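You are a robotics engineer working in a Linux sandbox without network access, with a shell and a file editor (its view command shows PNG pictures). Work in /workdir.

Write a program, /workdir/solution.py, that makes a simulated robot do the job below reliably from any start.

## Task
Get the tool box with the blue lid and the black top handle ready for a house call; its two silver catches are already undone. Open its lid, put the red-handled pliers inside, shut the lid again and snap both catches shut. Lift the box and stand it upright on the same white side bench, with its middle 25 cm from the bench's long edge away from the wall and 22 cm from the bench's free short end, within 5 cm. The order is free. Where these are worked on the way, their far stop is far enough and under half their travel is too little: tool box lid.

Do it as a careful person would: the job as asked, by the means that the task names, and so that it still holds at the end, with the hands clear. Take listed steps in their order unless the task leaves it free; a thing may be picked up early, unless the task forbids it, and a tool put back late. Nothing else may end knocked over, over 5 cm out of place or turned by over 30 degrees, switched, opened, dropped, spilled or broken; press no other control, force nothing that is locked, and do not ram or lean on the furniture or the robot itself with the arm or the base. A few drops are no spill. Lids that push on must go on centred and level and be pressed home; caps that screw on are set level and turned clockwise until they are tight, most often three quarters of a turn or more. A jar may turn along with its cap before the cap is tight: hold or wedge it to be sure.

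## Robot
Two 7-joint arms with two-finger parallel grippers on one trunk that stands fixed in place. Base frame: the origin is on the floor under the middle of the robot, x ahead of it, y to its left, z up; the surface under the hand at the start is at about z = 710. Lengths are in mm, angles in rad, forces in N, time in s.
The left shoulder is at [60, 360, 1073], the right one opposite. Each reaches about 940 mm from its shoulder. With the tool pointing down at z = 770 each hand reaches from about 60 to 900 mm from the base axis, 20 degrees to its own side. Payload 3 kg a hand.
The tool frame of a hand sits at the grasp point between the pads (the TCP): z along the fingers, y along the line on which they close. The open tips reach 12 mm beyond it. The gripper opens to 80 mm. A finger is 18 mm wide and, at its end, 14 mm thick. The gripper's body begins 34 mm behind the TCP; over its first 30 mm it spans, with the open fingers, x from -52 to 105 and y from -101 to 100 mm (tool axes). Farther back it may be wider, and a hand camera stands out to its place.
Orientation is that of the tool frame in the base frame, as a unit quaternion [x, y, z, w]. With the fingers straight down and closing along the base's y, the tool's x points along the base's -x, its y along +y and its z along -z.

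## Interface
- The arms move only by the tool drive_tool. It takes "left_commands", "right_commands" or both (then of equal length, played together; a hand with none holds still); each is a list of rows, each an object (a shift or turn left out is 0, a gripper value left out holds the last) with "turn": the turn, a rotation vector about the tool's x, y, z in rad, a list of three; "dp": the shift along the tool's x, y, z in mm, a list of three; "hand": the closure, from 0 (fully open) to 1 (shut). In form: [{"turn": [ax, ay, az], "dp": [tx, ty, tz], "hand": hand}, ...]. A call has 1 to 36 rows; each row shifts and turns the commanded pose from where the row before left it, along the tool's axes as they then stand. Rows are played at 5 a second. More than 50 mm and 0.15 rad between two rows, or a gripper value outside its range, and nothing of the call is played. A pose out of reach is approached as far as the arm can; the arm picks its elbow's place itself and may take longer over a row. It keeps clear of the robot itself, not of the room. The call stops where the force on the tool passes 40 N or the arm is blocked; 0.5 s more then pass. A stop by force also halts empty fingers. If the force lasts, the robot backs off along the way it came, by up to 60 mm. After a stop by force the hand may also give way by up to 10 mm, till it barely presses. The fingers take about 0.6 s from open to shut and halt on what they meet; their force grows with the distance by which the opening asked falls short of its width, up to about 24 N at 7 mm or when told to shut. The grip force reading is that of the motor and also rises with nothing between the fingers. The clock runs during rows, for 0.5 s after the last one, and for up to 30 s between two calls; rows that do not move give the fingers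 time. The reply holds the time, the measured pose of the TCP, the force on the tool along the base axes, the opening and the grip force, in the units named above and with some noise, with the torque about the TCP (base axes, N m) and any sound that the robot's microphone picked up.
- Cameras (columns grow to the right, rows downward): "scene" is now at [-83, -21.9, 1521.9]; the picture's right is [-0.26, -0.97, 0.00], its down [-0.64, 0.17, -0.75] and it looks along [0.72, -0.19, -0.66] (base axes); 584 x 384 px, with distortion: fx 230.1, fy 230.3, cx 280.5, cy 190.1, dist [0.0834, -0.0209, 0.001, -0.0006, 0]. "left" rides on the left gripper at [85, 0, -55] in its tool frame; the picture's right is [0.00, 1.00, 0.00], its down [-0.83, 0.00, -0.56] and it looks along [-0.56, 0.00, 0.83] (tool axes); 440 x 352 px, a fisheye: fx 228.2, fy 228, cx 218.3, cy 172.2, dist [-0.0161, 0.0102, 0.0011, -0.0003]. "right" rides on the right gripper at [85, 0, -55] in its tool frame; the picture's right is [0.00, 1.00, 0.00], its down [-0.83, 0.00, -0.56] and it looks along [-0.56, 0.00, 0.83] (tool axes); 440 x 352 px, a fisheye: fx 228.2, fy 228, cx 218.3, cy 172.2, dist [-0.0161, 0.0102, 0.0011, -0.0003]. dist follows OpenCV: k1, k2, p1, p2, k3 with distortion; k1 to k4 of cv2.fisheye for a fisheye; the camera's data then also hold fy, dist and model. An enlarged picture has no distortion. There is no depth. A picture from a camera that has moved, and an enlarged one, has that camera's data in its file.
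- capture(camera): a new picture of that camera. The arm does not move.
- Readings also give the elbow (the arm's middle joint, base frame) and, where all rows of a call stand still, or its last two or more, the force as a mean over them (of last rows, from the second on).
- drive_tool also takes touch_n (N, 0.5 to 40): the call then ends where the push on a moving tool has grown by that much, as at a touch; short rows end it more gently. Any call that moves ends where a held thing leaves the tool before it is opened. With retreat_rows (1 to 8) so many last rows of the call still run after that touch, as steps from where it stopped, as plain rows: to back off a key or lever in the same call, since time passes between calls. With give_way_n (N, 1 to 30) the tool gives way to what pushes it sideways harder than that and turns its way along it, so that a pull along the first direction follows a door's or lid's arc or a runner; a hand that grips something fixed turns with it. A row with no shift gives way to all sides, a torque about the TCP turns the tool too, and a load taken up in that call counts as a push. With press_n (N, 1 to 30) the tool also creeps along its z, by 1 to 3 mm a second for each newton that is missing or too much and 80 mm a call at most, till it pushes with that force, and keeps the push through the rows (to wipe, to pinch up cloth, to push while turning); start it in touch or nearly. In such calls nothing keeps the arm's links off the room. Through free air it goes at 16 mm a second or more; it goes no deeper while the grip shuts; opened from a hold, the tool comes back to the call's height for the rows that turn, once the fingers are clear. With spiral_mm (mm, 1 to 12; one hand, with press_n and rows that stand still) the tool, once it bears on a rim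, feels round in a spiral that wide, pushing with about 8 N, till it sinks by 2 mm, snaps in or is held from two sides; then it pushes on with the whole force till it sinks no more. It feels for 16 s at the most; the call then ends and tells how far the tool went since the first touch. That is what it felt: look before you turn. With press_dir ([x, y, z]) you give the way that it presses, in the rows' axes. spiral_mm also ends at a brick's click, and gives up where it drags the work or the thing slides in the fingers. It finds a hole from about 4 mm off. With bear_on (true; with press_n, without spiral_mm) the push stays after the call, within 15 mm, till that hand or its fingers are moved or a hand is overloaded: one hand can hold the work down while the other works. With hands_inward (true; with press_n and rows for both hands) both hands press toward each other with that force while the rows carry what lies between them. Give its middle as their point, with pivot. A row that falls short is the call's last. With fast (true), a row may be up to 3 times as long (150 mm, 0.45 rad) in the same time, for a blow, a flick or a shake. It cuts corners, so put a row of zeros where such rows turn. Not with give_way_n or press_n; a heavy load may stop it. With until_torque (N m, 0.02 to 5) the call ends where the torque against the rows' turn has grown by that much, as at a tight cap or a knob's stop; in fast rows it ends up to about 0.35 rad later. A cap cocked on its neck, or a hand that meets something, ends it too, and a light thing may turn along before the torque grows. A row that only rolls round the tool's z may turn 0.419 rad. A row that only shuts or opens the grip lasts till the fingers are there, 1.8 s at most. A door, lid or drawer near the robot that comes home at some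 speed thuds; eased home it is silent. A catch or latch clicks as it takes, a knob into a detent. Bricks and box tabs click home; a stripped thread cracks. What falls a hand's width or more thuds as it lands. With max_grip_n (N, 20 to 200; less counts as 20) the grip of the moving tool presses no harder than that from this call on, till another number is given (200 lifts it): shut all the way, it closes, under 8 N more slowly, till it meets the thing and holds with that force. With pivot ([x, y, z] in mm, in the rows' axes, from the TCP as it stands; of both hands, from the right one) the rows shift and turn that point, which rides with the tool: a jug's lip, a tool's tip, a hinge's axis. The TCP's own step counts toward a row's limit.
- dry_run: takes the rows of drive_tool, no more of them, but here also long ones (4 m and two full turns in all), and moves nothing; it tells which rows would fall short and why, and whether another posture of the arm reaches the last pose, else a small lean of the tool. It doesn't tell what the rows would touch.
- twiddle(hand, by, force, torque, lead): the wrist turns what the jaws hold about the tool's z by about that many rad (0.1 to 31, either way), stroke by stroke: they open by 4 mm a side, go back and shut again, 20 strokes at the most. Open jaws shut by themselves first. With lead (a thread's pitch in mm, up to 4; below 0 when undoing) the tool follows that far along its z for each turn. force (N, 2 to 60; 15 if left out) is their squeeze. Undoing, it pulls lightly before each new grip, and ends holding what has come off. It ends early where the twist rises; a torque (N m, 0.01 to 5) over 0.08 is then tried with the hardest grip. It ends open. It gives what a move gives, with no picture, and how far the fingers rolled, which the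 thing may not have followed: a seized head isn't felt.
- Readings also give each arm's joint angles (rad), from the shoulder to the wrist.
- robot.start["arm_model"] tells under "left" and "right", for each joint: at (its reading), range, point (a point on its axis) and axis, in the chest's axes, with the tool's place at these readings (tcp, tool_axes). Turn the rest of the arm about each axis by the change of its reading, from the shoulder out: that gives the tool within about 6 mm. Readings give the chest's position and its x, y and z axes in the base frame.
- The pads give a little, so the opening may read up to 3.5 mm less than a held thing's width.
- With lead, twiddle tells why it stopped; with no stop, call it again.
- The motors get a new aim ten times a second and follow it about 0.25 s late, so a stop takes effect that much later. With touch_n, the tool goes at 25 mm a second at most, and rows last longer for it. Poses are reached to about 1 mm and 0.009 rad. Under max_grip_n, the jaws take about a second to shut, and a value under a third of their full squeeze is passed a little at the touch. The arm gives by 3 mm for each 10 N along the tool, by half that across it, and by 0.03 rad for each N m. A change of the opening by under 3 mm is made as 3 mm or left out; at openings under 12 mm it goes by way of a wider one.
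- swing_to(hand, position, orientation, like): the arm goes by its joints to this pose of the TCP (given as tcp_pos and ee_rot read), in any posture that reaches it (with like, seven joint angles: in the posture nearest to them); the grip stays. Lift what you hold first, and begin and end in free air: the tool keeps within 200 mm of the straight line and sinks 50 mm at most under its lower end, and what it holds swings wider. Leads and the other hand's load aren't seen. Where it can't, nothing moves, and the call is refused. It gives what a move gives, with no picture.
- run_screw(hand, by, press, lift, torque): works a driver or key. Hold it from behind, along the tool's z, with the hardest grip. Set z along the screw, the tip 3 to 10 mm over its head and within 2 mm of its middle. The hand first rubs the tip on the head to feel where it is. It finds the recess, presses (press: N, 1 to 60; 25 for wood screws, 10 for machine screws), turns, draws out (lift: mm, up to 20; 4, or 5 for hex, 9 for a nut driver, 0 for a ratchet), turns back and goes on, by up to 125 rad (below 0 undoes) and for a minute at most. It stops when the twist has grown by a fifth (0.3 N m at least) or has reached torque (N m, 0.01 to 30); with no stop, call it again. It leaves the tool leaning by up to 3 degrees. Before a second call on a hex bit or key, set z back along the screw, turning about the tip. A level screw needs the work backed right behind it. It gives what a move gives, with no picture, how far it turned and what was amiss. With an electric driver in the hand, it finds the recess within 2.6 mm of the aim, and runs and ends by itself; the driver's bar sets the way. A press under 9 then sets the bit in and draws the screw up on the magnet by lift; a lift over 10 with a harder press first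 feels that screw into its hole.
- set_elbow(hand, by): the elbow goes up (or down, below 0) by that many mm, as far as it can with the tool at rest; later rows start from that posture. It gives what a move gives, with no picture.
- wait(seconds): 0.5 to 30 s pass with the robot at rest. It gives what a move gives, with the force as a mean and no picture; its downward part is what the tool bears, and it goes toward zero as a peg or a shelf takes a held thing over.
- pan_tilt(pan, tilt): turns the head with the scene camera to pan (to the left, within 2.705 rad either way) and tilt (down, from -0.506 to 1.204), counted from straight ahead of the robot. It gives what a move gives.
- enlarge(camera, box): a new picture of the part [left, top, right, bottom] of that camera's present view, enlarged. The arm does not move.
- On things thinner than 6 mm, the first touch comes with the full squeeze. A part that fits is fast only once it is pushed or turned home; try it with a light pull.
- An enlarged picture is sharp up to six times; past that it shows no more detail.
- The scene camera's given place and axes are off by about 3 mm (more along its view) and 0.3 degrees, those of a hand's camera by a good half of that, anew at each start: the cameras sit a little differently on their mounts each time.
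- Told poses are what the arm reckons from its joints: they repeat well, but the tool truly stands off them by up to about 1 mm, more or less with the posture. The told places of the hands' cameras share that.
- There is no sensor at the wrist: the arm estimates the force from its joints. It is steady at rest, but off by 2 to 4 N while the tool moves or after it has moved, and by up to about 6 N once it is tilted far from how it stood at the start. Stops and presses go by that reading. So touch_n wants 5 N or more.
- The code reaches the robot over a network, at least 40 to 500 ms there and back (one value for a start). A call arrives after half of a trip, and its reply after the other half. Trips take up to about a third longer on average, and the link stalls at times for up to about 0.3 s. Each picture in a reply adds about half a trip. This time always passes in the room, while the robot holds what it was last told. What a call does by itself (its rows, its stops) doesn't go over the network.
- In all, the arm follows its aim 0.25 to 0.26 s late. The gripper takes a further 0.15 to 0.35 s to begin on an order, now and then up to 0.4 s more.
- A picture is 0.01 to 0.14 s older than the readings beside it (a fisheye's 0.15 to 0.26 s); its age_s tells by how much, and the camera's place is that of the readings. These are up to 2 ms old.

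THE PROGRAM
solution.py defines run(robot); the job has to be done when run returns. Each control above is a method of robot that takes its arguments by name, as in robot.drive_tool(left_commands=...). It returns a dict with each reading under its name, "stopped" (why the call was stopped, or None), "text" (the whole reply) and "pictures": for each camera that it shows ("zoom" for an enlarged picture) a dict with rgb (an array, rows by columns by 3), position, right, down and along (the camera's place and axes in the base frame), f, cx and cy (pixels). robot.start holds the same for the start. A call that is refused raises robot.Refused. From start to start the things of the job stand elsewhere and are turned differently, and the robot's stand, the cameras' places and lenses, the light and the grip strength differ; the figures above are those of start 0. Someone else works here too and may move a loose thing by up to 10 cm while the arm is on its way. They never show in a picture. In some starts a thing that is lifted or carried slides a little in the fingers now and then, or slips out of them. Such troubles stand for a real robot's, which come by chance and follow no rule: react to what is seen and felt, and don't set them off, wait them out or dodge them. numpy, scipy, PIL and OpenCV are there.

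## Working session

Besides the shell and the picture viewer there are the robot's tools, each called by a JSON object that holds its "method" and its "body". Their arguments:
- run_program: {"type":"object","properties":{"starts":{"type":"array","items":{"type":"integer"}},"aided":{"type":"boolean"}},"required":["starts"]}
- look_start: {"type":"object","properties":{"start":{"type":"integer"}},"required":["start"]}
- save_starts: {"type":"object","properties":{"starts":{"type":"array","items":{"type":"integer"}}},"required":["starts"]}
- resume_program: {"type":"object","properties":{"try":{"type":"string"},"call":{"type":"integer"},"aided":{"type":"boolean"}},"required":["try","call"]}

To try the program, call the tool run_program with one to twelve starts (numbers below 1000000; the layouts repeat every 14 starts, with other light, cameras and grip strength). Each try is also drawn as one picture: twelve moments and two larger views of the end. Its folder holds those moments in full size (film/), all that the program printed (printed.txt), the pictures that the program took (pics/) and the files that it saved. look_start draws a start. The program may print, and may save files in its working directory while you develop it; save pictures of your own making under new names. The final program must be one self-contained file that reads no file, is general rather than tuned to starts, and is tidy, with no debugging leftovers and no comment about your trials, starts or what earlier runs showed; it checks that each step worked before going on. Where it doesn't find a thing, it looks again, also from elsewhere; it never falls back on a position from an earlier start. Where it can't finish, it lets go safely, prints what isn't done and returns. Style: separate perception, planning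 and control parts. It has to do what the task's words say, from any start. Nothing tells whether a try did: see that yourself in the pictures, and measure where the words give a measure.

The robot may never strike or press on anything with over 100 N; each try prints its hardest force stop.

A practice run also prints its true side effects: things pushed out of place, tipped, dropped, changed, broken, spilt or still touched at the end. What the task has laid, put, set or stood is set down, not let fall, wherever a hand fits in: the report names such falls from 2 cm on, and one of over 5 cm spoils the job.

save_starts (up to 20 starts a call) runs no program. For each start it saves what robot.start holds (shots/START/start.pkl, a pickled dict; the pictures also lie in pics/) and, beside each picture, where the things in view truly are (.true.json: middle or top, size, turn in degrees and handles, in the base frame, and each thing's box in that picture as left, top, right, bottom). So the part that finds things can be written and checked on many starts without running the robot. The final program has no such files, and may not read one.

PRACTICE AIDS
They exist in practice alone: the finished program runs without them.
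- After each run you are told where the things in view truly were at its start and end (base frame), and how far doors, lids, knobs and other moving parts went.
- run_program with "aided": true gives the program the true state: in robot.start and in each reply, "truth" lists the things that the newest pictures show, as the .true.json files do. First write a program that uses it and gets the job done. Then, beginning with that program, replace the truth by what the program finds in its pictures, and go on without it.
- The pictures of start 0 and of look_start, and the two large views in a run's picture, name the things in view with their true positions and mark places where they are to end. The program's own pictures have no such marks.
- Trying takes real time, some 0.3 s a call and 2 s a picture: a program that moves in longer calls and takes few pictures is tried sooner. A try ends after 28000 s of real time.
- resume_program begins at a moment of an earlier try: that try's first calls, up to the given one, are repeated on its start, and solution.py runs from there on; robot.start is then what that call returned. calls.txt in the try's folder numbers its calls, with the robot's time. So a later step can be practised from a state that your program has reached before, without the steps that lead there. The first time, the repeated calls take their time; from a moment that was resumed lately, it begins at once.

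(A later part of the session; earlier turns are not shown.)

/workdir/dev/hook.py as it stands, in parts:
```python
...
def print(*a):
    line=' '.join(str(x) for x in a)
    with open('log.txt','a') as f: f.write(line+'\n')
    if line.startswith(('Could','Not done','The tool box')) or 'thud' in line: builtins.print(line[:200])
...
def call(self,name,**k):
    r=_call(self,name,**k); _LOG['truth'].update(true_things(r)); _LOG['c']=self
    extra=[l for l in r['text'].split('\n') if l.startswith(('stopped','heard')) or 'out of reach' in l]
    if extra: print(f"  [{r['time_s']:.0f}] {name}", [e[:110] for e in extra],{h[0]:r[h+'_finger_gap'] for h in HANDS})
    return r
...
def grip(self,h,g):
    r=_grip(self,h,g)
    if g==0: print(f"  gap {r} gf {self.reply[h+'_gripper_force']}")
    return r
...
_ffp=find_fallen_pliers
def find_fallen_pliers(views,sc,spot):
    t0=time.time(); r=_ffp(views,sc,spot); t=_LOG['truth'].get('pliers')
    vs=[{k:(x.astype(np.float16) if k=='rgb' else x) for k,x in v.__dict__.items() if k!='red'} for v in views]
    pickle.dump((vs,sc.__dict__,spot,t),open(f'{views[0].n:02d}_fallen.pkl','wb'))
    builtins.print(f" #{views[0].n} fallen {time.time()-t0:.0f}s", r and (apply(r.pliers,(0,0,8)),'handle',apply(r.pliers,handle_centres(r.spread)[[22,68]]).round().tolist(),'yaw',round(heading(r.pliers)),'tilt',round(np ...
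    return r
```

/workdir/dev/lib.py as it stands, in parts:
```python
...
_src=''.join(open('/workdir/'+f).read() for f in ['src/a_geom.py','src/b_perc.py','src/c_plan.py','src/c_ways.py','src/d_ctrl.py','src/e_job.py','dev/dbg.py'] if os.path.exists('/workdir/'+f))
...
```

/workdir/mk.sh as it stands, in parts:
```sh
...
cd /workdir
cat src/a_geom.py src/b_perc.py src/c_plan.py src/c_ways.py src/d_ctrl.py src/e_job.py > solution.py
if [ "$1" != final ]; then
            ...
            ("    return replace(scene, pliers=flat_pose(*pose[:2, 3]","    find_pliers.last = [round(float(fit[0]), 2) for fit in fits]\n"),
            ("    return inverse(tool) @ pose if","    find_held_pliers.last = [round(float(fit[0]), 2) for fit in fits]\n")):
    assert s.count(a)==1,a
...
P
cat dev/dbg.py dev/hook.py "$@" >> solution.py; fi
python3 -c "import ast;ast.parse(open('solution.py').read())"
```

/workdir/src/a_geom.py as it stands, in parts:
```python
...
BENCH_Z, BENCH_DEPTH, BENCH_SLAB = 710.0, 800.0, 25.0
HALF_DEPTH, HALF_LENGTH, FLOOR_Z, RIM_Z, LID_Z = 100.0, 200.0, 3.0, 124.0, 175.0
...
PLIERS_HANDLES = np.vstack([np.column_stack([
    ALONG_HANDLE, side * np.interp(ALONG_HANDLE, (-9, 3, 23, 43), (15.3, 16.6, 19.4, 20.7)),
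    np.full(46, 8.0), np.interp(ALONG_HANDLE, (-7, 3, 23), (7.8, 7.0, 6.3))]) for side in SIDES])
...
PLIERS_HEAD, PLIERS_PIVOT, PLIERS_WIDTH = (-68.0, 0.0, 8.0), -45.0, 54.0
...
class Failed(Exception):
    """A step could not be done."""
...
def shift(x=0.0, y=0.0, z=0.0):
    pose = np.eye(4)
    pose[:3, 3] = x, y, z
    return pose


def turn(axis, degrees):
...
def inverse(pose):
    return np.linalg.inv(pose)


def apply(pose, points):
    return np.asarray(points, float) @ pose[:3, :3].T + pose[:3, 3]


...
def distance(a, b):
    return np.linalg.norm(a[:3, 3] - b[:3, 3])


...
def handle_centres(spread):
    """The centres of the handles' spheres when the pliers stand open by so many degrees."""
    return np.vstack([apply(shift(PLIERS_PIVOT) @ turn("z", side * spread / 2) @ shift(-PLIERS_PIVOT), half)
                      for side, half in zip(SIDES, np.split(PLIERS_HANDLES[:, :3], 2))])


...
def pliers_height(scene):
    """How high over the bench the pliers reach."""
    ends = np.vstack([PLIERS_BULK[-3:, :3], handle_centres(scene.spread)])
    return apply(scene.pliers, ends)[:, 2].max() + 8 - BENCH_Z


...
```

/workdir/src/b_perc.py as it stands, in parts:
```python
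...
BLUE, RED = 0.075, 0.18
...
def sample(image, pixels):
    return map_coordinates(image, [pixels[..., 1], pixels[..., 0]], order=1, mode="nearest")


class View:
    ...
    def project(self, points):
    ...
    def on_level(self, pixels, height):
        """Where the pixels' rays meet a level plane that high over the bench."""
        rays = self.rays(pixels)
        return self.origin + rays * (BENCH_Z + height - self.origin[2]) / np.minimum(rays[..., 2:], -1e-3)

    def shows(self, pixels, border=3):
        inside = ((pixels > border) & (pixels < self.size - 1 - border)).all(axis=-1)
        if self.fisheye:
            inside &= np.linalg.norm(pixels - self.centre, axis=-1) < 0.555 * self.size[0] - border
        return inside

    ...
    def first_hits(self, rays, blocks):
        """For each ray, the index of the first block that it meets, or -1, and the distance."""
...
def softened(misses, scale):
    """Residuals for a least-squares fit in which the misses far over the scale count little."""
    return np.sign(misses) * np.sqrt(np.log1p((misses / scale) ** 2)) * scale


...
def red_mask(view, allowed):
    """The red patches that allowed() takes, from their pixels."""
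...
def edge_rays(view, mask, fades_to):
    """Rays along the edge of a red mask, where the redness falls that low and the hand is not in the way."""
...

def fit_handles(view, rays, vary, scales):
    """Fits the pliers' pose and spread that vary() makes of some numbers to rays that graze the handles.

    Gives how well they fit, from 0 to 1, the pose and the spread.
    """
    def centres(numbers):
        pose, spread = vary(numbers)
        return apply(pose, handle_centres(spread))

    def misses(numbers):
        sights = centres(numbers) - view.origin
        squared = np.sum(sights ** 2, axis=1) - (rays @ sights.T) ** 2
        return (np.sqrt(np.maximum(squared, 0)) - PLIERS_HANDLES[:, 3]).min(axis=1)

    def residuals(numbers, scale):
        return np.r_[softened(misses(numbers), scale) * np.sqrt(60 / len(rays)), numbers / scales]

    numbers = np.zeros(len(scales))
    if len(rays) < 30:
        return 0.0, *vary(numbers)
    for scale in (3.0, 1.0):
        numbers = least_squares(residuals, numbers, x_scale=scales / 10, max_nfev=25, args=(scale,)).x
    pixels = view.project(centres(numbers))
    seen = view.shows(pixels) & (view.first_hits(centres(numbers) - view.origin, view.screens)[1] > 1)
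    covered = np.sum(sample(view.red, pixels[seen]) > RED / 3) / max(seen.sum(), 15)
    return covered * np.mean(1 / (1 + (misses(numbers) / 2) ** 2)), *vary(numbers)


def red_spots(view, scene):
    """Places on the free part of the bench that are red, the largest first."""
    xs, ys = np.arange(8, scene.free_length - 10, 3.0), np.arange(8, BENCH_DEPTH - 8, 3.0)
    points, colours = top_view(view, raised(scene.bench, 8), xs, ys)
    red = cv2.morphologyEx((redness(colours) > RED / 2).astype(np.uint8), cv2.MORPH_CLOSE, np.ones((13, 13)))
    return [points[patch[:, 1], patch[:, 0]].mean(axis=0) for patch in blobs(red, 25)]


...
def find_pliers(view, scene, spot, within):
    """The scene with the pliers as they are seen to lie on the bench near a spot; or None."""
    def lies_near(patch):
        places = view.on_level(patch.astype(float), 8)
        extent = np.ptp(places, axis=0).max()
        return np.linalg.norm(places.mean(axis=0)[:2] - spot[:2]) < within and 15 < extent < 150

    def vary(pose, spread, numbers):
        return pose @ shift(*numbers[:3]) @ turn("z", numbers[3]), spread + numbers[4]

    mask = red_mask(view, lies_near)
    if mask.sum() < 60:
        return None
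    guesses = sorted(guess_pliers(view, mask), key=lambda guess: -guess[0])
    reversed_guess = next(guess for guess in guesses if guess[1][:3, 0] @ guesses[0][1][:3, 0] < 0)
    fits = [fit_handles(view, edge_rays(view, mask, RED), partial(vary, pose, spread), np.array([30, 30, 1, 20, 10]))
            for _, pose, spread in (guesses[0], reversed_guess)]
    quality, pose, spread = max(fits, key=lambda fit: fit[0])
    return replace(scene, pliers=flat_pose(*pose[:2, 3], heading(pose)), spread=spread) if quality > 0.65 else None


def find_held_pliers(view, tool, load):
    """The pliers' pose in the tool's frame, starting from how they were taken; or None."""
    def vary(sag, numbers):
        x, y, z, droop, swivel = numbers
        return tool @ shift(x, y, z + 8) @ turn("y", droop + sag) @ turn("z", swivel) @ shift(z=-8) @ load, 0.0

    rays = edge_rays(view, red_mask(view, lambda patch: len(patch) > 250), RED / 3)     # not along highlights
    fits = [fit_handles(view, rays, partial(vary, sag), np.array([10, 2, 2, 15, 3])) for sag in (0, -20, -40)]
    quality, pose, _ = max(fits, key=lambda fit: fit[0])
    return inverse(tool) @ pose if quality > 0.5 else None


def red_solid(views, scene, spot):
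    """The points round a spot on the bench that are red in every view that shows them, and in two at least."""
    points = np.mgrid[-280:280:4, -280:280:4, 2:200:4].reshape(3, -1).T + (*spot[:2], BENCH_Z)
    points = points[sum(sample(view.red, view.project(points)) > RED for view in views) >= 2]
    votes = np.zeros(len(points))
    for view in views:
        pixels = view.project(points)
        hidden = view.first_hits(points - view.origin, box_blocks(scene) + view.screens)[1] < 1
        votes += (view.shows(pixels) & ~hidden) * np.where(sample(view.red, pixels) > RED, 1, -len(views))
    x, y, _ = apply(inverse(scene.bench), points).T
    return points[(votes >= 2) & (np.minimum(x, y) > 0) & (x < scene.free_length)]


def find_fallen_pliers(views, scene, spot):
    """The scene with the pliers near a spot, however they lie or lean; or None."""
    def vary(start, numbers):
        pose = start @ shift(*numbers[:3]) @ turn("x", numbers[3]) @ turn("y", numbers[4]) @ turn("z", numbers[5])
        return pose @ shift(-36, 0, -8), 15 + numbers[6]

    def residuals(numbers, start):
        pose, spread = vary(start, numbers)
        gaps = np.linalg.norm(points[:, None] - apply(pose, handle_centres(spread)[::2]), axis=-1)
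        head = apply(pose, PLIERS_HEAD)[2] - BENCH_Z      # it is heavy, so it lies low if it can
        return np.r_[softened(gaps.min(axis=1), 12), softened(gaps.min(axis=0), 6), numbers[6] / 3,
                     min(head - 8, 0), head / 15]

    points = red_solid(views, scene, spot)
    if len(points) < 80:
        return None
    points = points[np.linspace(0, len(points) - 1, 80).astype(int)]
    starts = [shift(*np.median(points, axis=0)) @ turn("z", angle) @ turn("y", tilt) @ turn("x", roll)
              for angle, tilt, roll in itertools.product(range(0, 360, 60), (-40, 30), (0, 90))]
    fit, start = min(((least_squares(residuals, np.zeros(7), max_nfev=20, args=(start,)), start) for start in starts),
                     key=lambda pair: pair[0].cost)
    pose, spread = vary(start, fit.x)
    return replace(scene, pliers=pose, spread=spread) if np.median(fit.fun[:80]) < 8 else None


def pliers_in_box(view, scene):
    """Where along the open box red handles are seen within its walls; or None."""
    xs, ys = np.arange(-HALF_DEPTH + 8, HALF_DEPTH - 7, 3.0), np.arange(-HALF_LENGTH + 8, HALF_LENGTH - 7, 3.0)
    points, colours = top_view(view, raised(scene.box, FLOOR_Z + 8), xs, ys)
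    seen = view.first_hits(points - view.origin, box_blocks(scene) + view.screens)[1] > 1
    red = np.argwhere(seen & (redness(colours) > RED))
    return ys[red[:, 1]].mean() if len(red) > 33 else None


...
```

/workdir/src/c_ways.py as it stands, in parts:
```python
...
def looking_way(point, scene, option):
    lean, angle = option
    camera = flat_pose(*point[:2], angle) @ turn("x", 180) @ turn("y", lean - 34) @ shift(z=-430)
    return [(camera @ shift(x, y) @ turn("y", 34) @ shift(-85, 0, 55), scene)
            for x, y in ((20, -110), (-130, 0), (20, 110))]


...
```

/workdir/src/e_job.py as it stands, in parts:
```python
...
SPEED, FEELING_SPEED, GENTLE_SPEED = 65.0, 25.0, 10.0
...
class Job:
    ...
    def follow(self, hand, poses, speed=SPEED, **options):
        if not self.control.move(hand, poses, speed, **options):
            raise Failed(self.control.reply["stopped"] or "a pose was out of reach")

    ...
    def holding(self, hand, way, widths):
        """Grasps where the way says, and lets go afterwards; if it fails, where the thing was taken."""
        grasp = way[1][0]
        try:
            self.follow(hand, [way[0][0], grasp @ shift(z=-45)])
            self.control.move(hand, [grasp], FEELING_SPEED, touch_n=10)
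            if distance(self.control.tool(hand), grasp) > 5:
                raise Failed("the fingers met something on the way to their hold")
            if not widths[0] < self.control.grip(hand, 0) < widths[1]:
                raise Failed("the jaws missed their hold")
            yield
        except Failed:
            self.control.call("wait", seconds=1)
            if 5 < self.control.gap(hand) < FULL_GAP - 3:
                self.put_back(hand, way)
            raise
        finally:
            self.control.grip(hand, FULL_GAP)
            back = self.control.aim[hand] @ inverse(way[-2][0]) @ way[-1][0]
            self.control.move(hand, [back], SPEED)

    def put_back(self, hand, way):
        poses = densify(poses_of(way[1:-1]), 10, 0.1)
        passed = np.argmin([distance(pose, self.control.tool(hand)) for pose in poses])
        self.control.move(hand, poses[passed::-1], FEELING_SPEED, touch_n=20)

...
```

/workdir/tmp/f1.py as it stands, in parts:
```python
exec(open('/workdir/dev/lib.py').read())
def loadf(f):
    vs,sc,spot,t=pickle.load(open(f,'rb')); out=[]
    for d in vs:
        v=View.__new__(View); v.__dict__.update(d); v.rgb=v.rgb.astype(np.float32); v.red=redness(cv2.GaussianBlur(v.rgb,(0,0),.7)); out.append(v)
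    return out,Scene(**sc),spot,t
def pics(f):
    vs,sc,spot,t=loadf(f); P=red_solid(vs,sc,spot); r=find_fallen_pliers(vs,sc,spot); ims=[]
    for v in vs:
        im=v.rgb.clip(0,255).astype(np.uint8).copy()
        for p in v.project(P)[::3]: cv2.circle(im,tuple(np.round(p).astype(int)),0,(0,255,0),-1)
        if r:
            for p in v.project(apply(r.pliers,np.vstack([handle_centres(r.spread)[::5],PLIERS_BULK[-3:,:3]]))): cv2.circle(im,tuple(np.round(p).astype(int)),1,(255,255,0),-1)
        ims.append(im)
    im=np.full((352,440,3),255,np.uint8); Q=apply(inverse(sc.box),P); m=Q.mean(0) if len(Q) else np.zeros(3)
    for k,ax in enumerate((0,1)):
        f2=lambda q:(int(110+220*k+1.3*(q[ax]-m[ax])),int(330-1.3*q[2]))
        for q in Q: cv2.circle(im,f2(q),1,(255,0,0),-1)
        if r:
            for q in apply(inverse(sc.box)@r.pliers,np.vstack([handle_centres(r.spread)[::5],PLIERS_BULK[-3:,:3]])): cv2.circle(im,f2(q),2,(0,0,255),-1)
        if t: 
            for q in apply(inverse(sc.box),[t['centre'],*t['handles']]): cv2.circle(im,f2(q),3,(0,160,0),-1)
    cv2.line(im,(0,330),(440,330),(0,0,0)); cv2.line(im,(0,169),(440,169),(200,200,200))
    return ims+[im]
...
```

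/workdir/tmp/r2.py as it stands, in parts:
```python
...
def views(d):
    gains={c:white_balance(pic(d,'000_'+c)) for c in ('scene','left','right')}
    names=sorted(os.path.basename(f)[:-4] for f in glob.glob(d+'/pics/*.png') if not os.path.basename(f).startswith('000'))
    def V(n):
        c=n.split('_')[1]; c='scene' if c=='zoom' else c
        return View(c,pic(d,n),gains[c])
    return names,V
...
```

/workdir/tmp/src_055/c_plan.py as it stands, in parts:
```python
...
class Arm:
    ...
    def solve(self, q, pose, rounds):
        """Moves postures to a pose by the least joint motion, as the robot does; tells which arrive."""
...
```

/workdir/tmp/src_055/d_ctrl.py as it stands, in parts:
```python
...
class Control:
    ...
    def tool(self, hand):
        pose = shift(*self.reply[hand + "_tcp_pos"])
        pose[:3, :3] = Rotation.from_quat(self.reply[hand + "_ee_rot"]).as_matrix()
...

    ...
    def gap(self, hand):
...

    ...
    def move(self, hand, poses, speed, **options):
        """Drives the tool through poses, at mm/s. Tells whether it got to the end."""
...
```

View /workdir/tmp/v.png

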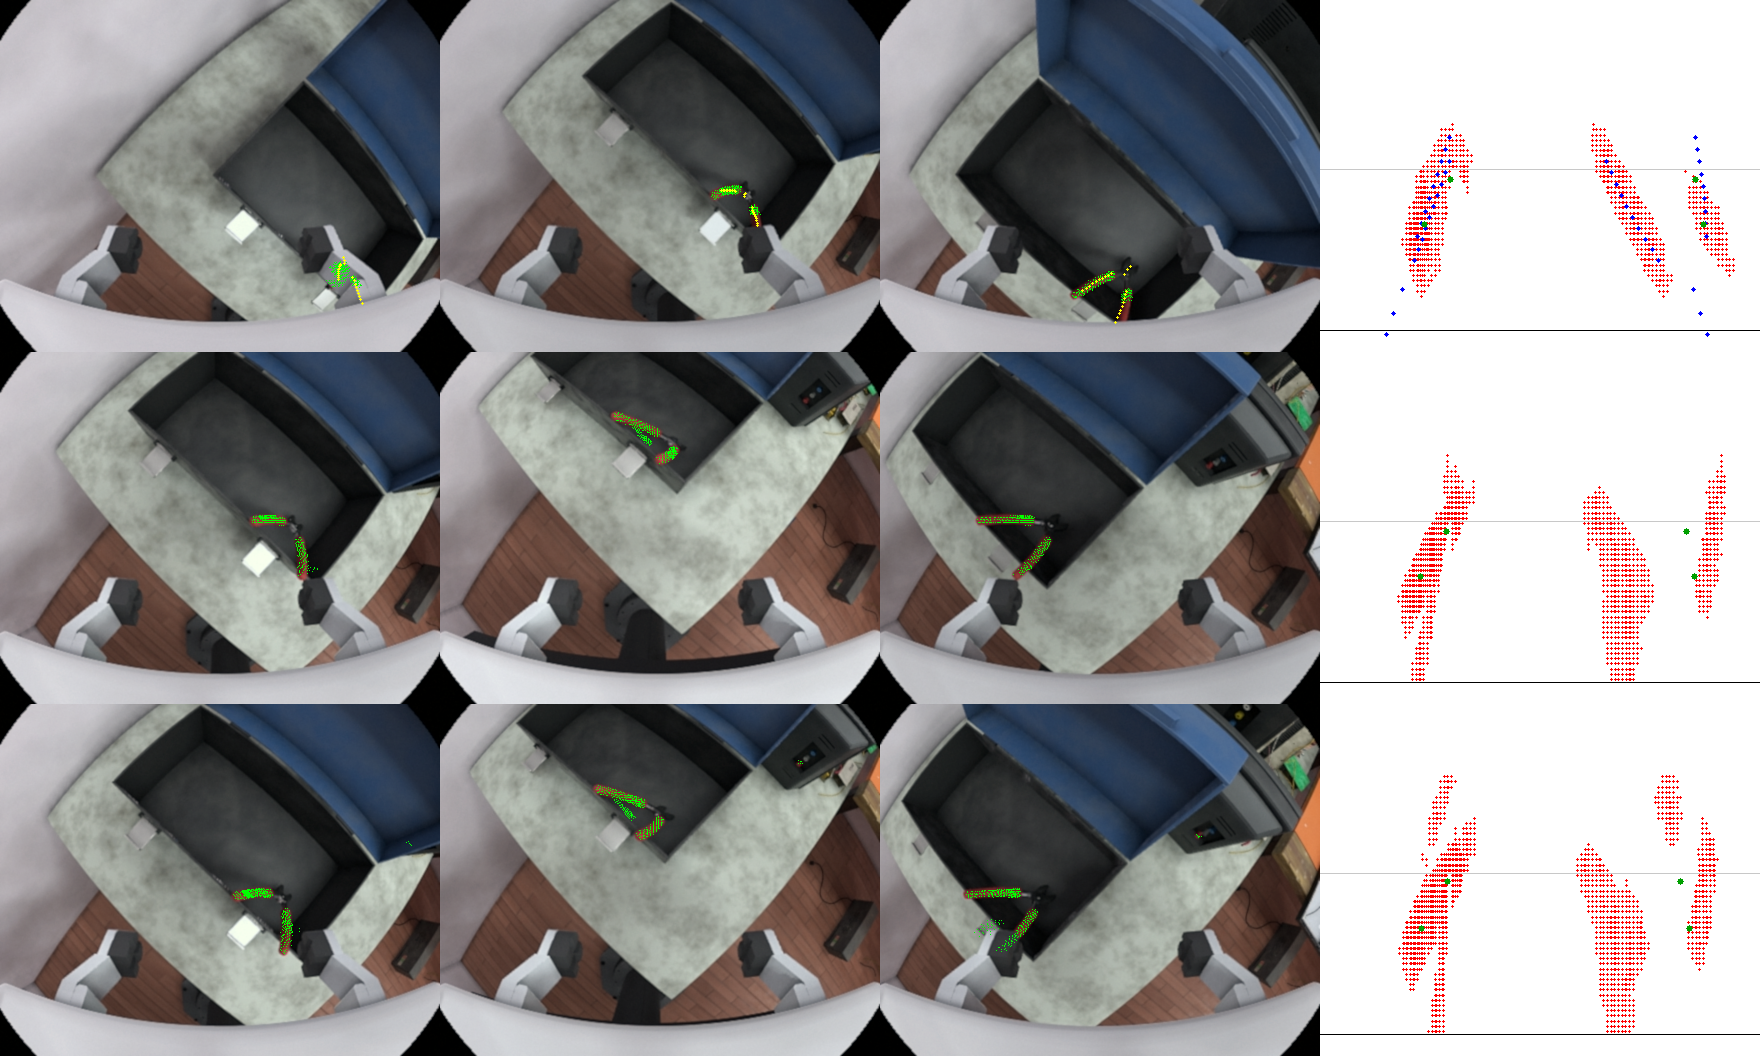

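```bash
cd /workdir && python3 - <<'E'
p='src/b_perc.py'; s=open(p).read()
a=s.index("def fit_handles("); b=s.index("def red_spots(")
s=s[:a]+'''def fit_handles(sights, vary, scales, stages=(3.0, 1.0)):
    """Fits the pliers' pose and spread that vary() makes of some numbers to rays that graze the handles.

    Takes the rays by their views. Gives how well they fit, from 0 to 1, the pose and the spread.
    """
    def centres(numbers):
        pose, spread = vary(numbers)
        return apply(pose, handle_centres(spread))

    def misses(numbers):
        points = centres(numbers)
        squared = np.vstack([np.sum((points - view.origin) ** 2, axis=1) - (rays @ (points - view.origin).T) ** 2
                             for view, rays in sights.items()])
        return (np.sqrt(np.maximum(squared, 0)) - PLIERS_HANDLES[:, 3]).min(axis=1)

    def residuals(numbers, scale):
        return np.r_[softened(misses(numbers), scale) * np.sqrt(60 / count), numbers / scales]

    def covered(view, points):
        pixels = view.project(points)
        seen = view.shows(pixels) & (view.first_hits(points - view.origin, view.screens)[1] > 1)
        return np.sum(sample(view.red, pixels[seen]) > RED / 3) / max(seen.sum(), 15)

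    numbers, count = np.zeros(len(scales)), sum(map(len, sights.values()))
    if count < 30:
        return 0.0, *vary(numbers)
    for scale in stages:
        numbers = least_squares(residuals, numbers, x_scale=scales / 10, max_nfev=25, args=(scale,)).x
    cover = max(covered(view, centres(numbers)) for view in sights)
    return cover * np.mean(1 / (1 + (misses(numbers) / 2) ** 2)), *vary(numbers)


'''+s[b:]
s=s.replace('''    fits = [fit_handles(view, edge_rays(view, mask, RED), partial(vary, pose, spread), np.array([30, 30, 1, 20, 10]))
            for _, pose, spread in (guesses[0], reversed_guess)]''','''    fits = [fit_handles({view: edge_rays(view, mask, RED)}, partial(vary, pose, spread), np.array([30, 30, 1, 20, 10]))
            for _, pose, spread in (guesses[0], reversed_guess)]''')
s=s.replace("fit_handles(view, rays, partial(vary, sag)","fit_handles({view: rays}, partial(vary, sag)")
a=s.index("def red_solid("); b=s.index("def pliers_in_box(")
s=s[:a]+'''def find_fallen_pliers(views, scene, spot):
    """The scene with the pliers near a spot, however they lie or lean, from several views; or None."""
    def lies_near(view, patch):
        place = view.on_level(patch.mean(axis=0), RIM_Z / 2)
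        x, y, _ = apply(inverse(scene.bench), place)
        return np.linalg.norm((place - spot)[:2]) < 300 and min(x, y) > -20 and x < scene.free_length

    def vary(start, numbers):
        x, y, z, roll, tilt, angle, spread = numbers
        pose = start @ shift(x, y, z) @ turn("z", angle) @ turn("y", tilt) @ turn("x", roll)
        return pose @ shift(-36, 0, -8), abs(15 + spread)

    sights = {view: edge_rays(view, red_mask(view, partial(lies_near, view)), RED)[::2] for view in views}
    sights = {view: rays for view, rays in sights.items() if len(rays) > 15}
    if len(sights) < 2:
        return None
    across = [np.eye(3) - np.outer(*[rays.mean(axis=0)] * 2) for rays in sights.values()]
    middle = np.linalg.solve(sum(across), sum(plane @ view.origin for plane, view in zip(across, sights)))
    starts = [shift(*middle) @ turn("z", angle) @ turn("y", tilt) @ turn("x", roll) for angle, (tilt, roll)
              in itertools.product(range(0, 360, 45), ((0, 0), (-55, 0), (-55, 60), (-55, -60), (50, 0)))]
    fits = [fit_handles(sights, partial(vary, start), np.array([60, 60, 60, 60, 60, 60, 12]), (12.0, 2.0))
            for start in starts]
    quality, pose, spread = max(fits, key=lambda fit: fit[0] * (apply(fit[1], PLIERS_HEAD)[2] > BENCH_Z - 10))
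    return replace(scene, pliers=pose, spread=spread) if quality > 0.55 else None


'''+s[b:]
open(p,'w').write(s)

p='src/c_ways.py'; s=open(p).read()
s=s.replace("for x, y in ((20, -110), (-130, 0), (20, 110))]","for x, y in ((-50, -120), (-180, 0), (-50, 120))]")
open(p,'w').write(s)

p='src/e_job.py'; s=open(p).read()
old=s[s.index("        grasp = way[1][0]\n"):s.index("        finally:\n")]
new='''        grasp, shut = way[1][0], False
        try:
            self.follow(hand, [way[0][0], grasp @ shift(z=-45)])
            self.control.move(hand, [grasp], FEELING_SPEED, touch_n=10)
            if distance(self.control.tool(hand), grasp) > 5:
                raise Failed("the fingers met something on the way to their hold")
            shut = widths[0] < self.control.grip(hand, 0) < widths[1]
            if not shut:
                raise Failed("the jaws missed their hold")
            yield
        except Failed:
            self.control.call("wait", seconds=1)
            if shut and self.control.gap(hand) > 5:
                self.put_back(hand, way)
            raise
'''
s=s.replace(old,new)
open(p,'w').write(s)

p='mk.sh'; s=open(p).read()
s=s.replace('''            ("    return inverse(tool) @ pose if"''','''            ("    return replace(scene, pliers=pose, spread=spread) if","    find_fallen_pliers.last = sorted([round(float(fit[0]), 2) for fit in fits])[::-1][:8]\\n"),
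            ("    return inverse(tool) @ pose if"''')
open(p,'w').write(s)
p='dev/hook.py'; s=open(p).read()
s=s.replace("t0=time.time(); r=_ffp(","find_fallen_pliers.last=None; t0=time.time(); r=_ffp(").replace('''fallen {time.time()-t0:.0f}s"''','''fallen {time.time()-t0:.0f}s {find_fallen_pliers.last}"''')
open(p,'w').write(s)

p='tmp/f1.py'; s=open(p).read()
s=s.replace("P=red_solid(vs,sc,spot); r=find_fallen_pliers(vs,sc,spot); ims=[]","t0=time.time(); r=find_fallen_pliers(vs,sc,spot); ims=[]; P=np.array([spot]); print(f,f'{time.time()-t0:.0f}s',LAST,r and (apply(r.pliers,(0,0,8)),np.degrees(np.arcsin(r.pliers[2,0])).round(),round(r.spread),round(710+pliers_height(r))),t and (t['centre'],t['tilt'],t['foot_top_z']))")
s=s.replace("def loadf(f):","LAST=[]\nexec(_src[_src.index('def find_fallen_pliers'):_src.index('def pliers_in_box')].replace('    return replace(scene, pliers=pose','    LAST[:]=sorted([round(float(fit[0]), 2) for fit in fits])[::-1][:8]\\n    return replace(scene, pliers=pose'))\ndef loadf(f):")
s=s.replace("m=Q.mean(0) if len(Q) else np.zeros(3)","m=apply(inverse(sc.box),t['centre'] if t else spot)")
open(p,'w').write(s)
E
python3 tmp/f1.py runs/061_start300/*_fallen.pkl; python3 tmp/f1.py runs/061_start300/14_fallen.pkl runs/061_start300/17_fallen.pkl runs/061_start300/80_fallen.pkl >/dev/null
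```

```text
runs/061_start300/14_fallen.pkl 3s [0.61, 0.6, 0.6, 0.6, 0.6, 0.49, 0.46, 0.37] (array([632.4, -59.8, 790.2]), np.float64(55.0), 8, 879) ([604.0, -69.0, 791.0], 60, [711.0, 870.0])
runs/061_start300/17_fallen.pkl 4s [0.79, 0.79, 0.79, 0.79, 0.79, 0.79, 0.79, 0.79] (array([618.3, -56.2, 789.7]), np.float64(59.0), 26, 868) ([604.0, -69.0, 791.0], 60, [711.0, 870.0])
runs/061_start300/33_fallen.pkl 3s [0.48, 0.47, 0.41, 0.4, 0.4, 0.39, 0.38, 0.37] None ([607.0, -65.0, 791.0], 60, [712.0, 870.0])
runs/061_start300/36_fallen.pkl 4s [0.77, 0.77, 0.77, 0.77, 0.77, 0.77, 0.77, 0.77] (array([622. , -52.5, 789.3]), np.float64(58.0), 25, 869) ([607.0, -65.0, 791.0], 60, [712.0, 870.0])
runs/061_start300/52_fallen.pkl 3s [0.66, 0.66, 0.66, 0.52, 0.52, 0.45, 0.45, 0.44] (array([633.3, -56.3, 790.6]), np.float64(55.0), 11, 880) ([607.0, -65.0, 791.0], 60, [712.0, 870.0])
runs/061_start300/55_fallen.pkl 4s [0.79, 0.79, 0.79, 0.79, 0.79, 0.79, 0.79, 0.79] (array([621.8, -52.4, 789.9]), np.float64(58.0), 26, 870) ([607.0, -65.0, 791.0], 60, [712.0, 870.0])
runs/061_start300/71_fallen.pkl 3s [0.54, 0.42, 0.42, 0.41, 0.4, 0.4, 0.39, 0.39] None ([603.0, -68.0, 791.0], 60, [712.0, 871.0])
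runs/061_start300/74_fallen.pkl 4s [0.78, 0.78, 0.78, 0.78, 0.78, 0.78, 0.78, 0.78] (array([617.7, -55. , 789.5]), np.float64(59.0), 26, 869) ([603.0, -68.0, 791.0], 60, [712.0, 871.0])
runs/061_start300/77_fallen.pkl 4s [0.77, 0.76, 0.76, 0.76, 0.76, 0.76, 0.76, 0.76] (array([617.4, -55.8, 789.1]), np.float64(59.0), 26, 869) ([603.0, -68.0, 791.0], 60, [712.0, 871.0])
runs/061_start300/80_fallen.pkl 2s [0.59, 0.55, 0.47, 0.43, 0.42, 0.36, 0.34, 0.33] (array([646.1, -11.9, 825.8]), np.float64(59.0), 0, 909) ([603.0, -68.0, 791.0], 60, [712.0, 871.0])
runs/061_start300/83_fallen.pkl 4s [0.74, 0.74, 0.74, 0.74, 0.74, 0.74, 0.74, 0.74] (array([617.4, -56.4, 789.2]), np.float64(58.0), 26, 868) ([603.0, -68.0, 791.0], 60, [712.0, 871.0])
```

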